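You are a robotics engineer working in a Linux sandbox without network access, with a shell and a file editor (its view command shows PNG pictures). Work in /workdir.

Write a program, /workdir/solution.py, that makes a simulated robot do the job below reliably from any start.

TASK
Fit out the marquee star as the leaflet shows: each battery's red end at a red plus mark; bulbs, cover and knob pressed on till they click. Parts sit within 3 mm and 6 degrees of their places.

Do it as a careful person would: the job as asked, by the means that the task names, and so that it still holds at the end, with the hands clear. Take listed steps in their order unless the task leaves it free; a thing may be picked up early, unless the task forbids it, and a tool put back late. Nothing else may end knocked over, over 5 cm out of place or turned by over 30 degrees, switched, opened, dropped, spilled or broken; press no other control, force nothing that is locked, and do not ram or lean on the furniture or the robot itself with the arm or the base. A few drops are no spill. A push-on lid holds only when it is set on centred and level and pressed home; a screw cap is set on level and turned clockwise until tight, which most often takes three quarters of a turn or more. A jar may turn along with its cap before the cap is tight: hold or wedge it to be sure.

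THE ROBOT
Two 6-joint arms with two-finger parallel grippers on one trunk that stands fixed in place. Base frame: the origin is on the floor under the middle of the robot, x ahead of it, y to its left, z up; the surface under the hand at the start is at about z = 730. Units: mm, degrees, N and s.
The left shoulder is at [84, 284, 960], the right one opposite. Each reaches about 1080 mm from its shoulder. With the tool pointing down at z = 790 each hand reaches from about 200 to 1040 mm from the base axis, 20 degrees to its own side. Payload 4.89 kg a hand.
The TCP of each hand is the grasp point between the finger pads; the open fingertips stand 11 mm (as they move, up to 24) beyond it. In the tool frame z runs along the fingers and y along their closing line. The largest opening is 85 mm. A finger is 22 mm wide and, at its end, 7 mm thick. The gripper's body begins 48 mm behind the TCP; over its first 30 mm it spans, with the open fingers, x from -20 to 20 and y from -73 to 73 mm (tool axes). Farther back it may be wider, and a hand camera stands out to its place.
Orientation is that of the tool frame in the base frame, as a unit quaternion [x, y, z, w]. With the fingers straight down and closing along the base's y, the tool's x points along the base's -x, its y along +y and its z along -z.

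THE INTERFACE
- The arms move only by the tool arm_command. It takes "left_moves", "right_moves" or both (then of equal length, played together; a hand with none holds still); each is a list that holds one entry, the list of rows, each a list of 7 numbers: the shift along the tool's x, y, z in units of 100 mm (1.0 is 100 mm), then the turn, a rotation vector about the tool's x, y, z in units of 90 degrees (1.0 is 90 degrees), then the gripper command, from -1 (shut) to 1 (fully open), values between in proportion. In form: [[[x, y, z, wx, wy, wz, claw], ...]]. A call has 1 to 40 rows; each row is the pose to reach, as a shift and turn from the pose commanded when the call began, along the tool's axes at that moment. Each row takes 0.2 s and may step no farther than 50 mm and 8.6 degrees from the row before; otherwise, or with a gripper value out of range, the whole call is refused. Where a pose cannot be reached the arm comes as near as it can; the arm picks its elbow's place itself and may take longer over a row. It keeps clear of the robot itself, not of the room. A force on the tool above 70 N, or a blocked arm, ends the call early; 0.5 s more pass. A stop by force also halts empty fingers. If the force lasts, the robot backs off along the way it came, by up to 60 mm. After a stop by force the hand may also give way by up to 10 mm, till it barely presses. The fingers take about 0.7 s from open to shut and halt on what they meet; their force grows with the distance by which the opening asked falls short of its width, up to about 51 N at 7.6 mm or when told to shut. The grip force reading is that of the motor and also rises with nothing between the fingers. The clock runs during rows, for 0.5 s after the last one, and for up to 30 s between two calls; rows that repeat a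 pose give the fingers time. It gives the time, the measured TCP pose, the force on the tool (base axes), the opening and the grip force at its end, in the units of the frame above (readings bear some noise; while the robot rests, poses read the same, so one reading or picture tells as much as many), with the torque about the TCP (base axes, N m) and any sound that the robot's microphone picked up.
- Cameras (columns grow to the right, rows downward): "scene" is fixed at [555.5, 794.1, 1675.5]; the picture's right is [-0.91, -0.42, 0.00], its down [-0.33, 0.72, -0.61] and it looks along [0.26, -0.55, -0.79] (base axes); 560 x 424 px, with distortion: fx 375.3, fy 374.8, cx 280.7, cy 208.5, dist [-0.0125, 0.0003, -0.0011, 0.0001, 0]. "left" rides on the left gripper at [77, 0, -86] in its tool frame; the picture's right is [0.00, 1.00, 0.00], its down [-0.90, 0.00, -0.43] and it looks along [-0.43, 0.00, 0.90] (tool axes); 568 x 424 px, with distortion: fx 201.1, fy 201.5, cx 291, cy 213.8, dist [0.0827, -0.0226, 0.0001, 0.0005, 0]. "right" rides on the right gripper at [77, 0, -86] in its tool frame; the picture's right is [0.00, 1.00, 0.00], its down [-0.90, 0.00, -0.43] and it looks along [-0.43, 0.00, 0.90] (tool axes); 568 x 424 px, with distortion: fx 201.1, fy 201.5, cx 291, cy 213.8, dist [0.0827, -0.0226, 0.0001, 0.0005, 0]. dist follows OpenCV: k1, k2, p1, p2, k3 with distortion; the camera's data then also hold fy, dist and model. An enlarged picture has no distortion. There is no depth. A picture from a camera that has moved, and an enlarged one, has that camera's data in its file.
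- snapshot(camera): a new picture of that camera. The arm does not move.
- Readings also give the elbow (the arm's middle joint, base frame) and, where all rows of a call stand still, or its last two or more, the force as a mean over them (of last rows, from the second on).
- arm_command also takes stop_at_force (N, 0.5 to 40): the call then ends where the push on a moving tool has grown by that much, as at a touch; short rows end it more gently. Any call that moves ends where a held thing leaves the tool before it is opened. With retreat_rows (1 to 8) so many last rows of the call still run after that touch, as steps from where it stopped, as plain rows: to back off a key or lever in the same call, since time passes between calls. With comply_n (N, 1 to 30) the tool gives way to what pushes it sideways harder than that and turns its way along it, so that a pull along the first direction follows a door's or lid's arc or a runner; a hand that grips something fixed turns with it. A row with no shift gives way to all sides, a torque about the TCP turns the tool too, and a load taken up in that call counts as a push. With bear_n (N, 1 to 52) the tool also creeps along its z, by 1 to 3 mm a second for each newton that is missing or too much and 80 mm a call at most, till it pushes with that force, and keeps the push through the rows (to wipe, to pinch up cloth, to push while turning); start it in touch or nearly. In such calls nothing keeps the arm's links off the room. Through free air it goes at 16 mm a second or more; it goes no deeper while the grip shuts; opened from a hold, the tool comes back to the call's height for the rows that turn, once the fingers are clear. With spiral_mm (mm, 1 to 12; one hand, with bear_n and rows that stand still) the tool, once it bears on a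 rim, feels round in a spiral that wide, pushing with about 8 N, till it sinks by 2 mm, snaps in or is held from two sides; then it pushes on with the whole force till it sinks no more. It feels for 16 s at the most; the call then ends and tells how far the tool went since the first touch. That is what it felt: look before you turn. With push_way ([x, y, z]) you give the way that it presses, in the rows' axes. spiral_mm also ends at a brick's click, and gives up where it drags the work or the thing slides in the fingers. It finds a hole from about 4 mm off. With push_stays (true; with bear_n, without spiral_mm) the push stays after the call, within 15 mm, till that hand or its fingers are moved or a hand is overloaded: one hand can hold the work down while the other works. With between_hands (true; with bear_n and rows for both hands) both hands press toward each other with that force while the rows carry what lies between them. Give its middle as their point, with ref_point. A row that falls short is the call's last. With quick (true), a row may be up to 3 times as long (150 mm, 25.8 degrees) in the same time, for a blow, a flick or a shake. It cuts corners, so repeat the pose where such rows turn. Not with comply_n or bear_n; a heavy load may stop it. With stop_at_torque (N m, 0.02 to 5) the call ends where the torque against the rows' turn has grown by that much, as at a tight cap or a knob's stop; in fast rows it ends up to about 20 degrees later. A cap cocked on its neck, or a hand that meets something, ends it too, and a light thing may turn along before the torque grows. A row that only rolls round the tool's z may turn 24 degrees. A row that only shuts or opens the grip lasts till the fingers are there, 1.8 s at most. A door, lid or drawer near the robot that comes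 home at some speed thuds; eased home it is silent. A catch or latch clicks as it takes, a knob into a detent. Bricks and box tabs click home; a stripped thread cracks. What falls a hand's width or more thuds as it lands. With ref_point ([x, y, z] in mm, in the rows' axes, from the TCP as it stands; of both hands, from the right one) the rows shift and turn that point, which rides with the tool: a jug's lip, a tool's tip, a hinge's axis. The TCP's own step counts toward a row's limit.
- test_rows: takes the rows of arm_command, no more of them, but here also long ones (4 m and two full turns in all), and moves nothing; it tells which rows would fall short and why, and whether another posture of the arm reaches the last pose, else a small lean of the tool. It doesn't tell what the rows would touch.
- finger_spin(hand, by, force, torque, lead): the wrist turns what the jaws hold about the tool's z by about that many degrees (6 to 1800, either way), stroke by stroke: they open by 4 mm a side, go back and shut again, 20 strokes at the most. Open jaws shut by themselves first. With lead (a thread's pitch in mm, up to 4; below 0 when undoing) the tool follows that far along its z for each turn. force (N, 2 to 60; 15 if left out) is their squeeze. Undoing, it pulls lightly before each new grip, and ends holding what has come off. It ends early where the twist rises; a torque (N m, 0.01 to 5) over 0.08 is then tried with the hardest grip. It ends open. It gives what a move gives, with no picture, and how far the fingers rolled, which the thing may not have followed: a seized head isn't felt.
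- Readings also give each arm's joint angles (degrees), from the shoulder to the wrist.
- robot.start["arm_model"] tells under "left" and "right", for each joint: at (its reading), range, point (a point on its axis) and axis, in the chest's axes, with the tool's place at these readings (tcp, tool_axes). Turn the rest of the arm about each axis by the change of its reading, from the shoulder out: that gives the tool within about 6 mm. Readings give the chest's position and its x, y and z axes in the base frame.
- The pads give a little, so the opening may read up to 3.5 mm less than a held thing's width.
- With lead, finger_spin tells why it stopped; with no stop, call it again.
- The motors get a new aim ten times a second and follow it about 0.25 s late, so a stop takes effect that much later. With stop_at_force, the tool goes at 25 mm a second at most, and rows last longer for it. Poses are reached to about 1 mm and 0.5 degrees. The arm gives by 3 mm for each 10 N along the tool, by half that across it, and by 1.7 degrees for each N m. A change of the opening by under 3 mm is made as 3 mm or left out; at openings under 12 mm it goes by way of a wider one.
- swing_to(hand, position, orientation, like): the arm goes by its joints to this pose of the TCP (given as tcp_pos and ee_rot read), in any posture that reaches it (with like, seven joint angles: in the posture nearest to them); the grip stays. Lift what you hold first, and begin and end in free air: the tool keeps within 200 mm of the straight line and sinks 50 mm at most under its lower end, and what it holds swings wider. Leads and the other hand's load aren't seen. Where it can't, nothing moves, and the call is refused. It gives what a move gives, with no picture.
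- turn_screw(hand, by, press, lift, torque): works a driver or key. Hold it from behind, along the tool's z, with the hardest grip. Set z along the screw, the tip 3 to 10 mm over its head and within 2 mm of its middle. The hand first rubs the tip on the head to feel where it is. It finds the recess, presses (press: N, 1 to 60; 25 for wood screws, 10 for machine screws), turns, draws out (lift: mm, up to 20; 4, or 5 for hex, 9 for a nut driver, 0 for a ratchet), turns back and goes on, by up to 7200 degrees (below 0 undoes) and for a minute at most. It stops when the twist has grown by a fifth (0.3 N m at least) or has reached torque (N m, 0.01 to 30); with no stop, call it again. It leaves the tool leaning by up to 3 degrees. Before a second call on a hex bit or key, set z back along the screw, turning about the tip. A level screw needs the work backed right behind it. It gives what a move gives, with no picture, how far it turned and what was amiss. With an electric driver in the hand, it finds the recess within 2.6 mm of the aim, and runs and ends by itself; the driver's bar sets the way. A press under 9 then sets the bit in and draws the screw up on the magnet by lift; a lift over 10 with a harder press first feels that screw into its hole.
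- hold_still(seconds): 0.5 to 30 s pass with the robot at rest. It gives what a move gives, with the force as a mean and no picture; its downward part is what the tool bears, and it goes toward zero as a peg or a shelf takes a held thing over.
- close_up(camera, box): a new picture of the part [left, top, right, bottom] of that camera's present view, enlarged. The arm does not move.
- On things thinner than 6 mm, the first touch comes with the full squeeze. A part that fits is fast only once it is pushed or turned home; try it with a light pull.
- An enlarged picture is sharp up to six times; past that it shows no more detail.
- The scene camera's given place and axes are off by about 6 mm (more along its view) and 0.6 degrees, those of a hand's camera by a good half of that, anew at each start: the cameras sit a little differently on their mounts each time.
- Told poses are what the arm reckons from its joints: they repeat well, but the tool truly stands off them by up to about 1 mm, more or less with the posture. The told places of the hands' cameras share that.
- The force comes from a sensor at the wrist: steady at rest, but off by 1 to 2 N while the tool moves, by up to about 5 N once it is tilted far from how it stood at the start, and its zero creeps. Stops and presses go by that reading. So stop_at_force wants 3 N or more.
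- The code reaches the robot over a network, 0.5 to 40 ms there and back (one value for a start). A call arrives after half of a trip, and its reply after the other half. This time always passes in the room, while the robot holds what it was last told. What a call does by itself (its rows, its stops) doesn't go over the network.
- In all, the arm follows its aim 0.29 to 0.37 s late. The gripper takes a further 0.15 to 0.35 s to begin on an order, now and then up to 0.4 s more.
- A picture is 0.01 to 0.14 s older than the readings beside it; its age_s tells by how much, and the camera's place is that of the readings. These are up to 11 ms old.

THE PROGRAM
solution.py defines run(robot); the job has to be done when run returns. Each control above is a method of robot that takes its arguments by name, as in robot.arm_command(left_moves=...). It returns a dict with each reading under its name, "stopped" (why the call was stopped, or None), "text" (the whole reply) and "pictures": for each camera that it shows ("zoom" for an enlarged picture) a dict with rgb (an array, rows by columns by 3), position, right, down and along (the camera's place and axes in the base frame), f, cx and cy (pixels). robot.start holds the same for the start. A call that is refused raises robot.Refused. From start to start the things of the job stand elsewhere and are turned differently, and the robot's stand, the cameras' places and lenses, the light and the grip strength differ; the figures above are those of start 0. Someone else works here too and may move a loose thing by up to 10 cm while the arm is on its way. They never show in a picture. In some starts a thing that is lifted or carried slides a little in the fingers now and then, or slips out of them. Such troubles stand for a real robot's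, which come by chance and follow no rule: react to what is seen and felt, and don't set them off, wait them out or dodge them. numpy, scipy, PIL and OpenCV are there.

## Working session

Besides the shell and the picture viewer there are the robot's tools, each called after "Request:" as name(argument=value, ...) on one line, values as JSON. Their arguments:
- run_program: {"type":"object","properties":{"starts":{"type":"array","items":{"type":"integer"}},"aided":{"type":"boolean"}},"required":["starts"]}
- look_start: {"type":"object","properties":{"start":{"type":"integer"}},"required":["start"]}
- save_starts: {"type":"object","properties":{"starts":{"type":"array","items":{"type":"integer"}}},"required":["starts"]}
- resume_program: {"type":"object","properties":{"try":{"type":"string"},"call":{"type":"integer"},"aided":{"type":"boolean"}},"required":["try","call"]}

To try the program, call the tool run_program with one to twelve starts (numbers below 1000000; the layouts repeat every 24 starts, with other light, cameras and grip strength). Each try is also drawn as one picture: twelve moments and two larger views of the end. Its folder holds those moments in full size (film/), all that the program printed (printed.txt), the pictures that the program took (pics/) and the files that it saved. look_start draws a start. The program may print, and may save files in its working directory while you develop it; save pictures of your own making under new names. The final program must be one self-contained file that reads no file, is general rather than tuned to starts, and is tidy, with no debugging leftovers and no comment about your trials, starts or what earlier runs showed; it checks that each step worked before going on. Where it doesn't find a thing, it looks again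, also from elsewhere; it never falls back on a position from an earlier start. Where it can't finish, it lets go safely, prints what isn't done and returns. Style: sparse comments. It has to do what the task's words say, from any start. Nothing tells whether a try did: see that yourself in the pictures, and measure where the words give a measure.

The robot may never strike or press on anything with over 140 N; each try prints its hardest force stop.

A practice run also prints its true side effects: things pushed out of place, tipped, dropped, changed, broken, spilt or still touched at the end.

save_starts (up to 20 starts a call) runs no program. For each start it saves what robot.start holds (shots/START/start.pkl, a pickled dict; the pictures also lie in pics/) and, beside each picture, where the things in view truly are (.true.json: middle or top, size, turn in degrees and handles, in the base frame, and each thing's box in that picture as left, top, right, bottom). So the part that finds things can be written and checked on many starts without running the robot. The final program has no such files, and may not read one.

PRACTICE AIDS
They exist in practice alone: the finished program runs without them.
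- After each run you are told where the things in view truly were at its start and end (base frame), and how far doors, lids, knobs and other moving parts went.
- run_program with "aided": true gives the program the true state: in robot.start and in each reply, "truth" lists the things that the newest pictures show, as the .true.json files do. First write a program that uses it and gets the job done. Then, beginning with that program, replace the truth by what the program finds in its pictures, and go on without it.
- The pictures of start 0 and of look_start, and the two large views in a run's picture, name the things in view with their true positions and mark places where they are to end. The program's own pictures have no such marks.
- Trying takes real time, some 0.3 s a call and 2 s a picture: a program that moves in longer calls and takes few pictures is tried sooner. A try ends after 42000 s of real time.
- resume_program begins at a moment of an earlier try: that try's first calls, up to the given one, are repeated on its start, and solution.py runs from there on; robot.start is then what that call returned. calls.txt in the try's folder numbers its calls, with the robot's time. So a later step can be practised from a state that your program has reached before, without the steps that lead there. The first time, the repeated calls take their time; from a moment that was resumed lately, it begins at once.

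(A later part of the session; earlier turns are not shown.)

Request:
run_program(starts=[212,213,214,215,216,217,218,219,220,221,222,223])

```text
start 212: the program ran to its end; ended at 1187 s after 608 calls; force stops 0; side effects: none; picture: runs/044_start212/film.png
truly, at the start (base frame, mm): marquee star middle [899.0, 50.0, 747.0], turned -90.0 degrees; star battery middle [799.0, -195.0, 750.0], turned -90.0 degrees; star battery middle [799.0, -300.0, 750.0], turned -90.0 degrees; marquee bulb middle [838.0, -360.0, 753.0], turned 43.0 degrees; marquee bulb middle [858.0, 416.0, 753.0], turned -100.0 degrees; marquee bulb middle [903.0, -335.0, 753.0], turned -148.0 degrees; marquee bulb middle [919.0, 180.0, 745.0], turned 64.0 degrees; marquee bulb middle [964.0, -143.0, 753.0], turned 47.0 degrees; marquee bulb middle [928.0, 421.0, 753.0], turned -15.0 degrees; marquee bulb middle [850.0, -184.0, 753.0], turned 149.0 degrees; marquee bulb middle [867.0, 534.0, 744.0], turned -50.0 degrees; marquee bulb middle [1051.0, -356.0, 745.0], turned 117.0 degrees; marquee bulb middle [929.0, 313.0, 753.0], turned -51.0 degrees; marquee bulb middle [1005.0, 292.0, 753.0], turned -31.0 degrees; battery cover middle [743.0, 315.0, 748.0], turned -127.0 degrees; dimmer knob middle [882.0, 229.0, 748.0], turned 25.0 degrees
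truly, at the end (base frame, mm): marquee star middle [899.0, 51.0, 747.0], turned -90.0 degrees; marquee bulb middle [912.0, 50.0, 761.0], turned 90.0 degrees; marquee bulb middle [1012.0, 50.0, 761.0], turned 66.0 degrees; marquee bulb middle [927.0, 3.0, 761.0], turned 126.0 degrees; marquee bulb middle [871.0, 21.0, 761.0], turned -91.0 degrees; marquee bulb middle [872.0, 80.0, 761.0], turned 64.0 degrees; marquee bulb middle [943.0, 146.0, 761.0], turned 55.0 degrees; marquee bulb middle [962.0, 50.0, 761.0], turned 62.0 degrees; marquee bulb middle [943.0, -45.0, 761.0], turned 126.0 degrees; marquee bulb middle [831.0, -8.0, 761.0], turned -54.0 degrees; marquee bulb middle [831.0, 109.0, 761.0], turned 125.0 degrees; marquee bulb middle [928.0, 98.0, 761.0], turned 75.0 degrees; battery cover middle [772.0, 86.0, 762.0], turned -90.0 degrees; dimmer knob middle [772.0, -4.0, 761.0], turned -33.0 degrees; jute bag middle [311.0, 618.0, 655.0]
The star is fitted out.

start 213: the program ran to its end; ended at 1199 s after 622 calls; force stops 0; side effects: none; picture: runs/044_start213/film.png
truly, at the start (base frame, mm): marquee star middle [857.0, 105.0, 747.0], turned -93.0 degrees; star battery middle [731.0, -165.0, 750.0], turned -85.0 degrees; star battery middle [740.0, -269.0, 750.0], turned -85.0 degrees; marquee bulb middle [895.0, -347.0, 753.0], turned 102.0 degrees; marquee bulb middle [864.0, 466.0, 753.0], turned -35.0 degrees; marquee bulb middle [771.0, -159.0, 753.0], turned -114.0 degrees; marquee bulb middle [833.0, 600.0, 744.0], turned -178.0 degrees; marquee bulb middle [1014.0, -130.0, 744.0], turned 95.0 degrees; marquee bulb middle [771.0, 468.0, 753.0], turned 40.0 degrees; marquee bulb middle [855.0, -142.0, 753.0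], turned 97.0 degrees; marquee bulb middle [973.0, 562.0, 744.0], turned -69.0 degrees; marquee bulb middle [951.0, -249.0, 753.0], turned -166.0 degrees; marquee bulb middle [879.0, 391.0, 753.0], turned 101.0 degrees; marquee bulb middle [1018.0, 326.0, 744.0], turned 161.0 degrees; battery cover middle [768.0, 319.0, 748.0], turned 171.0 degrees; dimmer knob middle [714.0, 390.0, 748.0], turned -42.0 degrees
truly, at the end (base frame, mm): marquee star middle [857.0, 105.0, 747.0], turned -93.0 degrees; marquee bulb middle [870.0, 104.0, 761.0], turned 73.0 degrees; marquee bulb middle [969.0, 99.0, 761.0], turned 103.0 degrees; marquee bulb middle [883.0, 56.0, 761.0], turned 126.0 degrees; marquee bulb middle [786.0, 49.0, 761.0], turned 55.0 degrees; marquee bulb middle [831.0, 136.0, 761.0], turned 89.0 degrees; marquee bulb middle [905.0, 198.0, 761.0], turned 54.0 degrees; marquee bulb middle [920.0, 102.0, 761.0], turned 89.0 degrees; marquee bulb middle [896.0, 8.0, 761.0], turned 142.0 degrees; marquee bulb middle [828.0, 77.0, 761.0], turned 90.0 degrees; marquee bulb middle [792.0, 167.0, 761.0], turned 127.0 degrees; marquee bulb middle [887.0, 151.0, 761.0], turned -29.0 degrees; battery cover middle [731.0, 146.0, 762.0], turned 87.0 degrees; dimmer knob middle [727.0, 56.0, 761.0], turned 29.0 degrees
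outer purple bulb: it is not where it was
The star is fitted out.

start 214: the program ran to its end; ended at 1407 s after 718 calls; force stops 0; side effects: none; picture: runs/044_start214/film.png
truly, at the start (base frame, mm): marquee star middle [857.0, 57.0, 747.0], turned -91.0 degrees; star battery middle [749.0, -195.0, 750.0], turned -90.0 degrees; star battery middle [749.0, -300.0, 750.0], turned -90.0 degrees; marquee bulb middle [963.0, -249.0, 753.0], turned -88.0 degrees; marquee bulb middle [871.0, 428.0, 753.0], turned -65.0 degrees; marquee bulb middle [835.0, -185.0, 758.0], turned -90.0 degrees; marquee bulb middle [1003.0, 381.0, 744.0], turned -45.0 degrees; marquee bulb middle [997.0, -126.0, 744.0], turned 115.0 degrees; marquee bulb middle [759.0, 397.0, 753.0], turned 102.0 degrees; marquee bulb middle [824.0, -319.0, 753.0], turned 137.0 degrees; marquee bulb middle [872.0, 581.0, 744.0], turned 162.0 degrees; marquee bulb middle [940.0, -364.0, 753.0], turned 54.0 degrees; marquee bulb middle [856.0, 323.0, 753.0], turned -48.0 degrees; marquee bulb middle [962.0, 251.0, 744.0], turned 145.0 degrees; battery cover middle [748.0, 290.0, 748.0], turned -159.0 degrees; dimmer knob middle [678.0, 398.0, 748.0], turned -80.0 degrees
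truly, at the end (base frame, mm): marquee star middle [857.0, 57.0, 747.0], turned -91.0 degrees; marquee bulb middle [870.0, 57.0, 761.0], turned 90.0 degrees; marquee bulb middle [920.0, 56.0, 761.0], turned 90.0 degrees; marquee bulb middle [885.0, 9.0, 761.0], turned 40.0 degrees; marquee bulb middle [829.0, 29.0, 761.0], turned 92.0 degrees; marquee bulb middle [830.0, 87.0, 761.0], turned 64.0 degrees; marquee bulb middle [886.0, 105.0, 761.0], turned 126.0 degrees; marquee bulb middle [970.0, 55.0, 761.0], turned 113.0 degrees; marquee bulb middle [899.0, -38.0, 761.0], turned -55.0 degrees; marquee bulb middle [788.0, 0.0, 761.0], turned -163.0 degrees; marquee bulb middle [790.0, 117.0, 761.0], turned 74.0 degrees; marquee bulb middle [903.0, 152.0, 761.0], turned -178.0 degrees; battery cover middle [731.0, 95.0, 762.0], turned -91.0 degrees; dimmer knob middle [729.0, 5.0, 761.0], turned 105.0 degrees
inner blue bulb: it is not where it was
The star is fitted out.

start 215: the program ran to its end; ended at 1351 s after 656 calls; force stops 0; side effects: none; picture: runs/044_start215/film.png
truly, at the start (base frame, mm): marquee star middle [801.0, 153.0, 747.0], turned -89.0 degrees; star battery middle [678.0, -120.0, 750.0], turned -87.0 degrees; star battery middle [684.0, -225.0, 750.0], turned -87.0 degrees; marquee bulb middle [805.0, -300.0, 753.0], turned 9.0 degrees; marquee bulb middle [813.0, 539.0, 753.0], turned -14.0 degrees; marquee bulb middle [736.0, -103.0, 753.0], turned -84.0 degrees; marquee bulb middle [840.0, 333.0, 753.0], turned -27.0 degrees; marquee bulb middle [926.0, -104.0, 744.0], turned -176.0 degrees; marquee bulb middle [815.0, 398.0, 753.0], turned -29.0 degrees; marquee bulb middle [763.0, -235.0, 753.0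], turned 172.0 degrees; marquee bulb middle [951.0, 569.0, 744.0], turned -147.0 degrees; marquee bulb middle [946.0, -208.0, 744.0], turned -10.0 degrees; marquee bulb middle [840.0, 450.0, 753.0], turned -103.0 degrees; marquee bulb middle [937.0, 387.0, 745.0], turned -23.0 degrees; battery cover middle [664.0, 352.0, 748.0], turned 129.0 degrees; dimmer knob middle [653.0, 472.0, 748.0], turned 122.0 degrees
truly, at the end (base frame, mm): marquee star middle [801.0, 153.0, 747.0], turned -89.0 degrees; marquee bulb middle [814.0, 153.0, 761.0], turned 141.0 degrees; marquee bulb middle [864.0, 154.0, 761.0], turned 101.0 degrees; marquee bulb middle [830.0, 106.0, 761.0], turned 150.0 degrees; marquee bulb middle [774.0, 123.0, 761.0], turned 80.0 degrees; marquee bulb middle [773.0, 182.0, 761.0], turned -15.0 degrees; marquee bulb middle [843.0, 248.0, 761.0], turned 80.0 degrees; marquee bulb middle [914.0, 155.0, 761.0], turned 126.0 degrees; marquee bulb middle [846.0, 58.0, 761.0], turned -157.0 degrees; marquee bulb middle [734.0, 93.0, 761.0], turned -162.0 degrees; marquee bulb middle [732.0, 210.0, 761.0], turned 126.0 degrees; marquee bulb middle [828.0, 201.0, 761.0], turned 86.0 degrees; battery cover middle [673.0, 185.0, 762.0], turned 91.0 degrees; dimmer knob middle [675.0, 95.0, 761.0], turned 121.0 degrees; left bulb board middle [780.0, 460.0, 739.0], turned -90.0 degrees
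The star is fitted out.

start 216: the program ran to its end; ended at 1119 s after 572 calls; force stops 0; side effects: none; picture: runs/044_start216/film.png
truly, at the start (base frame, mm): marquee star middle [799.0, 100.0, 747.0], turned -90.0 degrees; star battery middle [699.0, -145.0, 750.0], turned -90.0 degrees; star battery middle [699.0, -250.0, 750.0], turned -90.0 degrees; marquee bulb middle [861.0, -367.0, 744.0], turned -36.0 degrees; marquee bulb middle [831.0, 485.0, 753.0], turned -111.0 degrees; marquee bulb middle [785.0, -135.0, 758.0], turned -90.0 degrees; marquee bulb middle [906.0, 545.0, 753.0], turned -37.0 degrees; marquee bulb middle [865.0, -135.0, 758.0], turned -90.0 degrees; marquee bulb middle [740.0, 413.0, 753.0], turned -111.0 degrees; marquee bulb middle [784.0, -265.0, 753.0], turned 46.0 degrees; marquee bulb middle [741.0, 622.0, 744.0], turned 125.0 degrees; marquee bulb middle [979.0, -325.0, 744.0], turned -6.0 degrees; marquee bulb middle [740.0, 367.0, 753.0], turned 149.0 degrees; marquee bulb middle [884.0, 221.0, 744.0], turned 60.0 degrees; battery cover middle [665.0, 344.0, 748.0], turned 25.0 degrees; dimmer knob middle [627.0, 267.0, 741.0], turned 125.0 degrees
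truly, at the end (base frame, mm): marquee star middle [800.0, 100.0, 747.0], turned -90.0 degrees; marquee bulb middle [812.0, 100.0, 761.0], turned 90.0 degrees; marquee bulb middle [912.0, 100.0, 761.0], turned 78.0 degrees; marquee bulb middle [828.0, 52.0, 761.0], turned -139.0 degrees; marquee bulb middle [772.0, 71.0, 761.0], turned 128.0 degrees; marquee bulb middle [772.0, 129.0, 761.0], turned -19.0 degrees; marquee bulb middle [843.0, 195.0, 761.0], turned 54.0 degrees; marquee bulb middle [862.0, 100.0, 761.0], turned 89.0 degrees; marquee bulb middle [843.0, 5.0, 761.0], turned 35.0 degrees; marquee bulb middle [731.0, 41.0, 761.0], turned 32.0 degrees; marquee bulb middle [731.0, 159.0, 761.0], turned 50.0 degrees; marquee bulb middle [828.0, 147.0, 761.0], turned -43.0 degrees; battery cover middle [672.0, 135.0, 762.0], turned 90.0 degrees; dimmer knob middle [672.0, 45.0, 761.0], turned -17.0 degrees
The star is fitted out.

start 217: the program ran to its end; ended at 1234 s after 617 calls; force stops 0; side effects: none; picture: runs/044_start217/film.png
truly, at the start (base frame, mm): marquee star middle [801.0, 104.0, 747.0], turned -93.0 degrees; star battery middle [699.0, -145.0, 750.0], turned -90.0 degrees; star battery middle [699.0, -250.0, 750.0], turned -90.0 degrees; marquee bulb middle [900.0, -213.0, 753.0], turned -130.0 degrees; marquee bulb middle [703.0, 430.0, 753.0], turned -177.0 degrees; marquee bulb middle [820.0, -142.0, 753.0], turned 145.0 degrees; marquee bulb middle [790.0, 565.0, 744.0], turned 77.0 degrees; marquee bulb middle [865.0, -96.0, 753.0], turned -9.0 degrees; marquee bulb middle [760.0, 461.0, 753.0], turned -100.0 degrees; marquee bulb middle [821.0, -267.0, 753.0], turned -165.0 degrees; marquee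 bulb middle [962.0, 392.0, 744.0], turned 25.0 degrees; marquee bulb middle [914.0, -275.0, 753.0], turned -62.0 degrees; marquee bulb middle [738.0, 377.0, 753.0], turned 31.0 degrees; marquee bulb middle [942.0, 327.0, 744.0], turned -150.0 degrees; battery cover middle [631.0, 316.0, 747.0], turned -151.0 degrees; dimmer knob middle [625.0, 496.0, 741.0], turned 94.0 degrees
truly, at the end (base frame, mm): marquee star middle [801.0, 104.0, 747.0], turned -93.0 degrees; marquee bulb middle [814.0, 103.0, 761.0], turned 90.0 degrees; marquee bulb middle [864.0, 100.0, 761.0], turned 89.0 degrees; marquee bulb middle [826.0, 55.0, 761.0], turned 48.0 degrees; marquee bulb middle [730.0, 49.0, 761.0], turned 88.0 degrees; marquee bulb middle [775.0, 135.0, 761.0], turned 65.0 degrees; marquee bulb middle [850.0, 196.0, 761.0], turned 54.0 degrees; marquee bulb middle [914.0, 97.0, 761.0], turned 126.0 degrees; marquee bulb middle [839.0, 6.0, 761.0], turned 126.0 degrees; marquee bulb middle [772.0, 76.0, 761.0], turned 90.0 degrees; marquee bulb middle [737.0, 167.0, 761.0], turned 125.0 degrees; marquee bulb middle [832.0, 150.0, 761.0], turned 126.0 degrees; battery cover middle [676.0, 147.0, 762.0], turned -93.0 degrees; dimmer knob middle [671.0, 57.0, 761.0], turned -103.0 degrees
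The star is fitted out.

start 218: the program ran to its end; ended at 1177 s after 597 calls; force stops 0; side effects: none; picture: runs/044_start218/film.png
truly, at the start (base frame, mm): marquee star middle [844.0, 105.0, 747.0], turned -93.0 degrees; star battery middle [729.0, -138.0, 750.0], turned -92.0 degrees; star battery middle [725.0, -243.0, 750.0], turned -92.0 degrees; marquee bulb middle [806.0, -360.0, 744.0], turned 44.0 degrees; marquee bulb middle [846.0, 489.0, 758.0], turned -90.0 degrees; marquee bulb middle [774.0, -133.0, 753.0], turned -90.0 degrees; marquee bulb middle [851.0, 574.0, 744.0], turned -52.0 degrees; marquee bulb middle [999.0, -132.0, 744.0], turned -12.0 degrees; marquee bulb middle [847.0, 414.0, 758.0], turned -90.0 degrees; marquee bulb middle [761.0, -274.0, 753.0], turned 89.0 degrees; marquee bulb middle [959.0, 565.0, 744.0], turned 80.0 degrees; marquee bulb middle [922.0, -224.0, 753.0], turned 62.0 degrees; marquee bulb middle [817.0, 336.0, 753.0], turned 146.0 degrees; marquee bulb middle [953.0, 309.0, 753.0], turned 8.0 degrees; battery cover middle [705.0, 355.0, 748.0], turned -119.0 degrees; dimmer knob middle [712.0, 488.0, 748.0], turned 38.0 degrees
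truly, at the end (base frame, mm): marquee star middle [845.0, 104.0, 747.0], turned -93.0 degrees; marquee bulb middle [857.0, 104.0, 761.0], turned 90.0 degrees; marquee bulb middle [907.0, 101.0, 761.0], turned 20.0 degrees; marquee bulb middle [870.0, 55.0, 761.0], turned 125.0 degrees; marquee bulb middle [773.0, 50.0, 761.0], turned 26.0 degrees; marquee bulb middle [780.0, 167.0, 761.0], turned 126.0 degrees; marquee bulb middle [893.0, 197.0, 761.0], turned 149.0 degrees; marquee bulb middle [957.0, 98.0, 761.0], turned 125.0 degrees; marquee bulb middle [883.0, 7.0, 761.0], turned 126.0 degrees; marquee bulb middle [815.0, 77.0, 761.0], turned 90.0 degrees; marquee bulb middle [818.0, 135.0, 761.0], turned 92.0 degrees; marquee bulb middle [875.0, 150.0, 761.0], turned 126.0 degrees; battery cover middle [719.0, 147.0, 762.0], turned -93.0 degrees; dimmer knob middle [714.0, 57.0, 761.0], turned 40.0 degrees
outer purple bulb: it is not where it was
The star is fitted out.

start 219: the program ran to its end; ended at 1366 s after 701 calls; force stops 0; side effects: none; picture: runs/044_start219/film.png
truly, at the start (base frame, mm): marquee star middle [799.0, 50.0, 747.0], turned -90.0 degrees; star battery middle [693.0, -197.0, 750.0], turned -94.0 degrees; star battery middle [686.0, -302.0, 750.0], turned -94.0 degrees; marquee bulb middle [849.0, -438.0, 744.0], turned -86.0 degrees; marquee bulb middle [749.0, 420.0, 753.0], turned -44.0 degrees; marquee bulb middle [816.0, -207.0, 753.0], turned 167.0 degrees; marquee bulb middle [613.0, 356.0, 744.0], turned -179.0 degrees; marquee bulb middle [948.0, -133.0, 744.0], turned -1.0 degrees; marquee bulb middle [736.0, 336.0, 753.0], turned -72.0 degrees; marquee bulb middle [809.0, -262.0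, 753.0], turned 179.0 degrees; marquee bulb middle [839.0, 526.0, 745.0], turned -175.0 degrees; marquee bulb middle [1017.0, -360.0, 744.0], turned -46.0 degrees; marquee bulb middle [784.0, 338.0, 753.0], turned -92.0 degrees; marquee bulb middle [882.0, 228.0, 753.0], turned -144.0 degrees; battery cover middle [642.0, 276.0, 745.0], turned -105.0 degrees; dimmer knob middle [822.0, 254.0, 748.0], turned 18.0 degrees
truly, at the end (base frame, mm): marquee star middle [799.0, 51.0, 747.0], turned -91.0 degrees; star battery middle [684.0, 87.0, 759.0], turned -91.0 degrees; star battery middle [652.0, -76.0, 737.0], turned -1.0 degrees; marquee bulb middle [811.0, 50.0, 761.0], turned -168.0 degrees; marquee bulb middle [911.0, 49.0, 761.0], turned 90.0 degrees; marquee bulb middle [826.0, 3.0, 761.0], turned 138.0 degrees; marquee bulb middle [770.0, 22.0, 761.0], turned 88.0 degrees; marquee bulb middle [771.0, 80.0, 761.0], turned 90.0 degrees; marquee bulb middle [844.0, 145.0, 761.0], turned 53.0 degrees; marquee bulb middle [861.0, 50.0, 761.0], turned 83.0 degrees; marquee bulb middle [841.0, -45.0, 761.0], turned 178.0 degrees; marquee bulb middle [729.0, -7.0, 761.0], turned 121.0 degrees; marquee bulb middle [731.0, 110.0, 761.0], turned 115.0 degrees; marquee bulb middle [827.0, 98.0, 761.0], turned 126.0 degrees; battery cover middle [642.0, 276.0, 745.0], turned -105.0 degrees; dimmer knob middle [822.0, 254.0, 748.0], turned 18.0 degrees
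near battery: stopped in row 13 (right hand): the held thing left the tool; the commanded pose is now the measured one
near battery: the fingertips cannot get at it
near battery: the fingertips cannot get at it
near battery: the fingertips cannot get at it
near battery: the fingertips cannot get at it
near battery: the fingertips cannot get at it
near battery: the fingertips cannot get at it
near battery: the fingertips cannot get at it
near battery: the fingertips cannot get at it
near battery: the fingertips cannot get at it
near battery: the fingertips cannot get at it
near battery: the fingertips cannot get at it
near battery: the fingertips cannot get at it
near battery: the fingertips cannot get at it
near battery: the fingertips cannot get at it
near battery: the fingertips cannot get at it
not done: near battery, knob, cover

start 220: the program ran to its end; ended at 1197 s after 587 calls; force stops 0; side effects: none; picture: runs/044_start220/film.png
truly, at the start (base frame, mm): marquee star middle [799.0, 50.0, 747.0], turned -90.0 degrees; star battery middle [688.0, -210.0, 750.0], turned -89.0 degrees; star battery middle [689.0, -315.0, 750.0], turned -89.0 degrees; marquee bulb middle [929.0, -467.0, 746.0], turned -104.0 degrees; marquee bulb middle [723.0, 373.0, 753.0], turned -31.0 degrees; marquee bulb middle [784.0, -322.0, 753.0], turned 168.0 degrees; marquee bulb middle [946.0, 425.0, 744.0], turned -155.0 degrees; marquee bulb middle [880.0, -170.0, 753.0], turned -175.0 degrees; marquee bulb middle [816.0, 414.0, 753.0], turned -38.0 degrees; marquee bulb middle [725.0, -210.0, 753.0], turned -92.0 degrees; marquee bulb middle [640.0, 497.0, 753.0], turned -50.0 degrees; marquee bulb middle [935.0, -342.0, 744.0], turned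 -149.0 degrees; marquee bulb middle [746.0, 424.0, 753.0], turned 165.0 degrees; marquee bulb middle [954.0, 308.0, 744.0], turned 168.0 degrees; battery cover middle [627.0, 341.0, 747.0], turned -171.0 degrees; dimmer knob middle [681.0, 220.0, 739.0], turned -47.0 degrees
truly, at the end (base frame, mm): marquee star middle [799.0, 50.0, 747.0], turned -90.0 degrees; marquee bulb middle [812.0, 50.0, 761.0], turned 13.0 degrees; marquee bulb middle [912.0, 50.0, 761.0], turned 91.0 degrees; marquee bulb middle [843.0, -45.0, 761.0], turned 126.0 degrees; marquee bulb middle [731.0, -9.0, 761.0], turned -113.0 degrees; marquee bulb middle [771.0, 79.0, 761.0], turned 90.0 degrees; marquee bulb middle [827.0, 98.0, 761.0], turned 127.0 degrees; marquee bulb middle [862.0, 50.0, 761.0], turned 90.0 degrees; marquee bulb middle [827.0, 3.0, 761.0], turned 138.0 degrees; marquee bulb middle [771.0, 21.0, 761.0], turned 74.0 degrees; marquee bulb middle [731.0, 109.0, 761.0], turned 151.0 degrees; marquee bulb middle [843.0, 145.0, 761.0], turned -75.0 degrees; battery cover middle [672.0, 85.0, 762.0], turned -90.0 degrees; dimmer knob middle [672.0, -5.0, 761.0], turned -126.0 degrees
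The star is fitted out.

start 221: the program ran to its end; ended at 1059 s after 546 calls; force stops 0; side effects: none; picture: runs/044_start221/film.png
truly, at the start (base frame, mm): marquee star middle [793.0, 101.0, 747.0], turned -91.0 degrees; star battery middle [683.0, -136.0, 750.0], turned -95.0 degrees; star battery middle [675.0, -240.0, 750.0], turned -95.0 degrees; marquee bulb middle [760.0, -337.0, 753.0], turned 172.0 degrees; marquee bulb middle [785.0, 485.0, 758.0], turned -90.0 degrees; marquee bulb middle [770.0, -133.0, 758.0], turned -95.0 degrees; marquee bulb middle [896.0, 466.0, 753.0], turned 115.0 degrees; marquee bulb middle [858.0, -104.0, 753.0], turned 49.0 degrees; marquee bulb middle [741.0, 347.0, 753.0], turned 111.0 degrees; marquee bulb middle [718.0, -220.0, 753.0], turned -149.0 degrees; marquee bulb middle [803.0, 531.0, 753.0], turned 157.0 degrees; marquee bulb middle [894.0, -274.0, 753.0], turned -40.0 degrees; marquee bulb middle [722.0, 408.0, 753.0], turned -101.0 degrees; marquee bulb middle [860.0, 284.0, 753.0], turned -71.0 degrees; battery cover middle [648.0, 304.0, 748.0], turned 154.0 degrees; dimmer knob middle [741.0, 493.0, 748.0], turned -1.0 degrees
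truly, at the end (base frame, mm): marquee star middle [793.0, 100.0, 747.0], turned -91.0 degrees; marquee bulb middle [805.0, 100.0, 761.0], turned 90.0 degrees; marquee bulb middle [905.0, 99.0, 761.0], turned -115.0 degrees; marquee bulb middle [820.0, 53.0, 761.0], turned 2.0 degrees; marquee bulb middle [724.0, 43.0, 761.0], turned 54.0 degrees; marquee bulb middle [765.0, 130.0, 761.0], turned 89.0 degrees; marquee bulb middle [838.0, 195.0, 761.0], turned 54.0 degrees; marquee bulb middle [855.0, 100.0, 761.0], turned 90.0 degrees; marquee bulb middle [835.0, 5.0, 761.0], turned 126.0 degrees; marquee bulb middle [765.0, 72.0, 761.0], turned 102.0 degrees; marquee bulb middle [725.0, 160.0, 761.0], turned 127.0 degrees; marquee bulb middle [822.0, 148.0, 761.0], turned 125.0 degrees; battery cover middle [666.0, 137.0, 762.0], turned 89.0 degrees; dimmer knob middle [665.0, 47.0, 761.0], turned 4.0 degrees
The star is fitted out.

start 222: the program ran to its end; ended at 1187 s after 598 calls; force stops 0; side effects: none; picture: runs/044_start222/film.png
truly, at the start (base frame, mm): marquee star middle [780.0, 48.0, 747.0], turned -93.0 degrees; star battery middle [675.0, -226.0, 750.0], turned -85.0 degrees; star battery middle [685.0, -330.0, 750.0], turned -85.0 degrees; marquee bulb middle [878.0, -427.0, 744.0], turned 8.0 degrees; marquee bulb middle [708.0, 399.0, 753.0], turned -83.0 degrees; marquee bulb middle [760.0, -208.0, 758.0], turned -85.0 degrees; marquee bulb middle [702.0, 475.0, 753.0], turned 90.0 degrees; marquee bulb middle [866.0, -198.0, 753.0], turned 81.0 degrees; marquee bulb middle [788.0, 380.0, 758.0], turned -82.0 degrees; marquee bulb middle [816.0, -264.0, 753.0], turned -136.0 degrees; marquee bulb middle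 [1015.0, 467.0, 744.0], turned -29.0 degrees; marquee bulb middle [903.0, -364.0, 753.0], turned 165.0 degrees; marquee bulb middle [834.0, 384.0, 753.0], turned -104.0 degrees; marquee bulb middle [946.0, 335.0, 744.0], turned 6.0 degrees; battery cover middle [634.0, 352.0, 746.0], turned -1.0 degrees; dimmer knob middle [787.0, 218.0, 741.0], turned -166.0 degrees
truly, at the end (base frame, mm): marquee star middle [780.0, 48.0, 747.0], turned -93.0 degrees; marquee bulb middle [792.0, 47.0, 761.0], turned 90.0 degrees; marquee bulb middle [892.0, 42.0, 761.0], turned 91.0 degrees; marquee bulb middle [805.0, -1.0, 761.0], turned -144.0 degrees; marquee bulb middle [708.0, -7.0, 761.0], turned -162.0 degrees; marquee bulb middle [753.0, 79.0, 761.0], turned 102.0 degrees; marquee bulb middle [828.0, 141.0, 761.0], turned -141.0 degrees; marquee bulb middle [842.0, 45.0, 761.0], turned 80.0 degrees; marquee bulb middle [818.0, -49.0, 761.0], turned 150.0 degrees; marquee bulb middle [750.0, 20.0, 761.0], turned 90.0 degrees; marquee bulb middle [715.0, 110.0, 761.0], turned 127.0 degrees; marquee bulb middle [810.0, 94.0, 761.0], turned 126.0 degrees; battery cover middle [654.0, 90.0, 762.0], turned 87.0 degrees; dimmer knob middle [650.0, 0.0, 761.0], turned -105.0 degrees
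The star is fitted out.

start 223: the program ran to its end; ended at 1281 s after 639 calls; force stops 0; side effects: none; picture: runs/044_start223/film.png
truly, at the start (base frame, mm): marquee star middle [799.0, 50.0, 747.0], turned -90.0 degrees; star battery middle [683.0, -228.0, 750.0], turned -87.0 degrees; star battery middle [688.0, -333.0, 750.0], turned -87.0 degrees; marquee bulb middle [842.0, -407.0, 753.0], turned -10.0 degrees; marquee bulb middle [707.0, 313.0, 753.0], turned 50.0 degrees; marquee bulb middle [801.0, -266.0, 753.0], turned -145.0 degrees; marquee bulb middle [954.0, 346.0, 744.0], turned -5.0 degrees; marquee bulb middle [873.0, -178.0, 753.0], turned 6.0 degrees; marquee bulb middle [736.0, 404.0, 753.0], turned 110.0 degrees; marquee bulb middle [803.0, -327.0, 753.0], turned 22.0 degrees; marquee bulb middle [880.0, 424.0, 753.0], turned 63.0 degrees; marquee bulb middle [927.0, -332.0, 744.0], turned -108.0 degrees; marquee bulb middle [801.0, 357.0, 753.0], turned 139.0 degrees; marquee bulb middle [905.0, 281.0, 753.0], turned 107.0 degrees; battery cover middle [643.0, 325.0, 748.0], turned 83.0 degrees; dimmer knob middle [674.0, 216.0, 739.0], turned 65.0 degrees
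truly, at the end (base frame, mm): marquee star middle [800.0, 50.0, 747.0], turned -90.0 degrees; marquee bulb middle [812.0, 50.0, 761.0], turned 90.0 degrees; marquee bulb middle [862.0, 50.0, 761.0], turned 90.0 degrees; marquee bulb middle [828.0, 2.0, 761.0], turned 138.0 degrees; marquee bulb middle [772.0, 20.0, 761.0], turned 90.0 degrees; marquee bulb middle [772.0, 79.0, 761.0], turned 89.0 degrees; marquee bulb middle [843.0, 145.0, 761.0], turned 54.0 degrees; marquee bulb middle [912.0, 50.0, 761.0], turned 115.0 degrees; marquee bulb middle [843.0, -45.0, 761.0], turned 128.0 degrees; marquee bulb middle [731.0, -9.0, 761.0], turned -162.0 degrees; marquee bulb middle [732.0, 109.0, 761.0], turned 101.0 degrees; marquee bulb middle [828.0, 97.0, 761.0], turned 125.0 degrees; battery cover middle [672.0, 85.0, 762.0], turned 90.0 degrees; dimmer knob middle [672.0, -5.0, 761.0], turned 75.0 degrees
The star is fitted out.
```

```bash
cd /workdir && ls runs/044_start219 && ls runs/044_start219/pics | wc -l && grep -n "held thing\|left the tool" runs/044_start219/calls.txt | head; sed -n '1,3p' runs/044_start219/calls.txt; cat psheet.py; cat portho.py
```

```text
calls.txt
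film
film.png
pics
printed.txt
solution.py
360
1 1.9 s arm_command
2 1.9 s snapshot
3 4.9 s arm_command
import sys,glob,json,cv2,numpy as np
d,lo,hi=sys.argv[1],int(sys.argv[2]),int(sys.argv[3]); cols=int(sys.argv[4]) if len(sys.argv)>4 else 6
near=eval(sys.argv[5]) if len(sys.argv)>5 else None
ims=[]
for f in sorted(glob.glob(f'/workdir/runs/{d}/pics/*.png')):
    n=int(f.split('/')[-1].split('_')[0])
    if not lo<=n<=hi: continue
    j=json.load(open(f[:-4]+'.json')); im=cv2.imread(f)
    p,a=np.array(j['position']),np.array(j['along'])
    if near is not None:
        q=np.array(near,float)-p; z=q@a
        u,v=j['f']*(q@j['right'])/z+j['cx'],j['f']*(q@j['down'])/z+j['cy']
        if z<0 or not(0<u<im.shape[1] and 0<v<im.shape[0]): continue
        cv2.circle(im,(int(u),int(v)),int(30*j['f']/z),(0,255,255),1)
    s=min(1,1700/568/cols); im=cv2.resize(im,(int(568*s),int(424*s)),interpolation=cv2.INTER_AREA)
    cv2.putText(im,f.split('/')[-1][:-4]+' %d,%d,%d'%tuple(p),(3,12),0,.42,(0,255,255),1); ims.append(im)
while len(ims)%cols: ims.append(ims[0]*0)
cv2.imwrite('/tmp/a.png',np.vstack([np.hstack(ims[i:i+cols]) for i in range(0,len(ims),cols)])); print(len(ims))
from off import *
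import re
def pviews(d,lo=0,hi=9999):
    for f in sorted(glob.glob(f'/workdir/runs/{d}/pics/*.png')):
        n=int(f.split('/')[-1].split('_')[0])
        if not lo<=n<=hi or 'scene' in f: continue
        j=json.load(open(f[:-4]+'.json')); j['rgb']=cv2.imread(f)[...,::-1].copy(); j['position']=np.array(j['position'])
        m=np.array([[0,1,0],[-.9,0,-.43],[-.43,0,.9]]).T
        a=FA('left',(CAMERA_AT,axes_from(m[:,2],m[:,0]))); v=View(j,a); v.n=n; yield v
if __name__=='__main__':
    d=sys.argv[1]; P=np.array(eval(sys.argv[2]),float); r=float(sys.argv[3]); lo,hi=int(sys.argv[4]),int(sys.argv[5])
    ims=[]
    for v in pviews(d,lo,hi):
        if (P-v.pose.p)@v.pose.z>0 and v.shows(v.project(P)):
            im=ortho(v,P,-Y,-X,(-r,r),(-r,r),s=100/r,grid=0); cv2.drawMarker(im,(100,100),(255,255,0),0,8); cv2.putText(im,str(v.n),(3,12),0,.45,(255,255,0),1); ims.append(im)
    save('/tmp/a.png',tile(ims,8))
```

View /workdir/runs/044_start219/film.png

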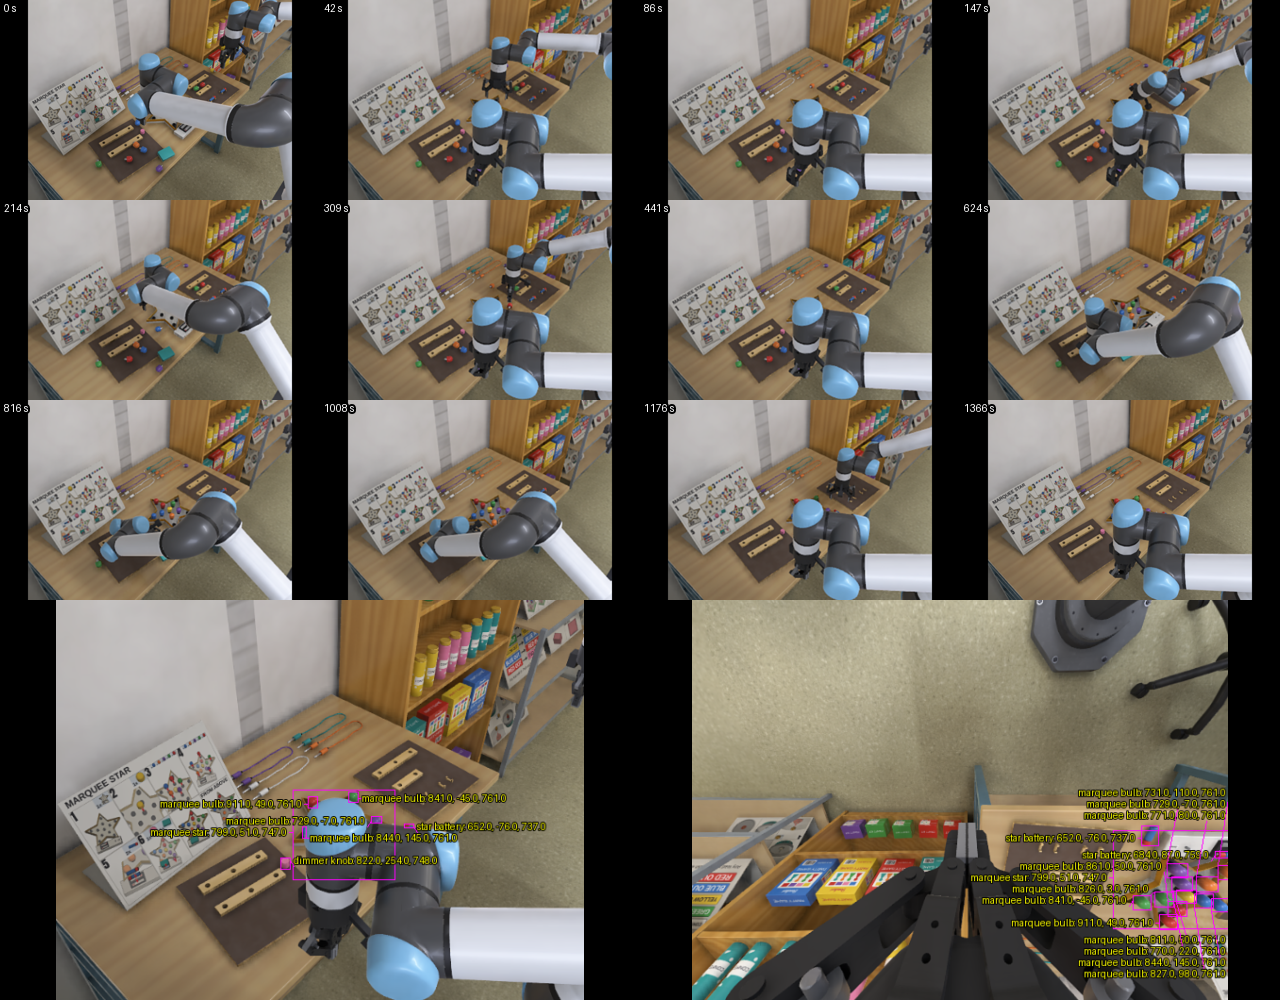

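```bash
cd /workdir && ls runs/044_start219/pics | tail -130 | tr '\n' ' ' | head -c 1500; echo; sed -n '555,701p' runs/044_start219/calls.txt | tr '\n' ';' | head -c 4000; ./py portho.py 044_start219 '(652,-76,737)' 70 0 999
```

```text
548_zoom.json 548_zoom.png 549_zoom.json 549_zoom.png 563_zoom.json 563_zoom.png 565_zoom.json 565_zoom.png 567_zoom.json 567_zoom.png 574_zoom.json 574_zoom.png 575_zoom.json 575_zoom.png 587_zoom.json 587_zoom.png 589_zoom.json 589_zoom.png 591_zoom.json 591_zoom.png 600_right.json 600_right.png 602_zoom.json 602_zoom.png 604_zoom.json 604_zoom.png 606_zoom.json 606_zoom.png 610_right.json 610_right.png 613_zoom.json 613_zoom.png 615_zoom.json 615_zoom.png 618_right.json 618_right.png 620_zoom.json 620_zoom.png 622_zoom.json 622_zoom.png 625_right.json 625_right.png 627_zoom.json 627_zoom.png 629_zoom.json 629_zoom.png 632_right.json 632_right.png 634_zoom.json 634_zoom.png 636_zoom.json 636_zoom.png 639_right.json 639_right.png 642_zoom.json 642_zoom.png 645_zoom.json 645_zoom.png 648_right.json 648_right.png 650_zoom.json 650_zoom.png 652_zoom.json 652_zoom.png 655_right.json 655_right.png 657_zoom.json 657_zoom.png 659_zoom.json 659_zoom.png 662_right.json 662_right.png 664_zoom.json 664_zoom.png 666_zoom.json 666_zoom.png 669_right.json 669_right.png 672_zoom.json 672_zoom.png 674_zoom.json 674_zoom.png 677_right.json 677_right.png 679_zoom.json 679_zoom.png 681_zoom.json 681_zoom.png 690_zoom.json 690_zoom.png 692_zoom.json 692_zoom.png 695_right.json 695_right.png 697_zoom.json 697_zoom.png 699_zoom.json 699_zoom.png 702_right.json 702_right.png 704_zoom.json 704_zoom.png 706_zoom.json 706_zoom.png 709_right.json 709_right.png 712_zoom.json 712_zoom.png 714_zoom.json 
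555 1121.5 s snapshot;556 1126.5 s arm_command;557 1127.8 s arm_command;558 1127.8 s close_up;559 1130.0 s arm_command;560 1130.1 s close_up;561 1132.5 s arm_command;562 1134.7 s arm_command;563 1134.8 s snapshot;564 1137.9 s arm_command;565 1137.9 s close_up;566 1140.2 s arm_command;567 1140.2 s close_up;568 1142.7 s arm_command;569 1145.1 s arm_command;570 1145.1 s snapshot;571 1148.2 s arm_command;572 1148.3 s close_up;573 1150.3 s arm_command;574 1150.3 s close_up;575 1152.8 s arm_command;576 1155.6 s arm_command;577 1155.6 s snapshot;578 1160.3 s arm_command;579 1160.4 s close_up;580 1162.7 s arm_command;581 1162.7 s close_up;582 1165.2 s arm_command;583 1167.6 s arm_command;584 1167.6 s snapshot;585 1172.5 s arm_command;586 1173.8 s arm_command;587 1173.8 s close_up;588 1176.0 s arm_command;589 1176.1 s close_up;590 1178.5 s arm_command;591 1180.7 s arm_command;592 1180.7 s snapshot;593 1183.9 s arm_command;594 1183.9 s close_up;595 1186.2 s arm_command;596 1186.2 s close_up;597 1188.6 s arm_command;598 1191.0 s arm_command;599 1191.0 s snapshot;600 1194.2 s arm_command;601 1194.2 s close_up;602 1196.3 s arm_command;603 1196.3 s close_up;604 1198.8 s arm_command;605 1201.6 s arm_command;606 1201.6 s snapshot;607 1206.3 s arm_command;608 1206.4 s close_up;609 1208.6 s arm_command;610 1208.7 s close_up;611 1211.1 s arm_command;612 1213.5 s arm_command;613 1213.6 s snapshot;614 1218.5 s arm_command;615 1219.7 s arm_command;616 1219.8 s close_up;617 1222.0 s arm_command;618 1222.0 s close_up;619 1224.5 s arm_command;620 1226.7 s arm_command;621 1226.7 s snapshot;622 1229.8 s arm_command;623 1229.9 s close_up;624 1232.1 s arm_command;625 1232.2 s close_up;626 1235.6 s arm_command;627 1236.8 s arm_command;628 1237.6 s arm_command;629 1239.7 s arm_command;630 1242.6 s arm_command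;631 1244.0 s arm_command;632 1247.4 s arm_command;633 1247.4 s close_up;634 1249.9 s arm_command;635 1249.9 s close_up;636 1252.3 s arm_command;637 1254.7 s arm_command;638 1254.7 s snapshot;639 1257.8 s arm_command;640 1257.8 s close_up;641 1259.9 s arm_command;642 1259.9 s close_up;643 1262.4 s arm_command;644 1265.2 s arm_command;645 1265.3 s snapshot;646 1270.0 s arm_command;647 1270.0 s close_up;648 1272.3 s arm_command;649 1272.3 s close_up;650 1274.7 s arm_command;651 1277.1 s arm_command;652 1277.1 s snapshot;653 1282.1 s arm_command;654 1283.3 s arm_command;655 1283.3 s close_up;656 1285.6 s arm_command;657 1285.6 s close_up;658 1288.0 s arm_command;659 1290.4 s arm_command;660 1290.4 s snapshot;661 1293.5 s arm_command;662 1293.6 s close_up;663 1295.4 s arm_command;664 1295.4 s close_up;665 1297.8 s arm_command;666 1299.8 s arm_command;667 1299.8 s snapshot;668 1302.9 s arm_command;669 1303.0 s close_up;670 1305.0 s arm_command;671 1305.0 s close_up;672 1310.0 s arm_command;673 1311.4 s arm_command;674 1312.2 s arm_command;675 1314.4 s arm_command;676 1317.2 s arm_command;677 1318.7 s arm_command;678 1323.2 s arm_command;679 1323.3 s close_up;680 1325.3 s arm_command;681 1325.4 s close_up;682 1330.0 s arm_command;683 1331.2 s arm_command;684 1332.0 s arm_command;685 1334.0 s arm_command;686 1336.9 s arm_command;687 1338.3 s arm_command;688 1342.1 s arm_command;689 1343.7 s arm_command;690 1343.8 s close_up;691 1346.0 s arm_command;692 1346.0 s close_up;693 1349.5 s arm_command;694 1350.7 s arm_command;695 1351.5 s arm_command;696 1353.7 s arm_command;697 1356.5 s arm_command;698 1357.9 s arm_command;699 1359.4 s arm_command;700 1360.8 s arm_command;701 1365.9 s arm_command;
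```

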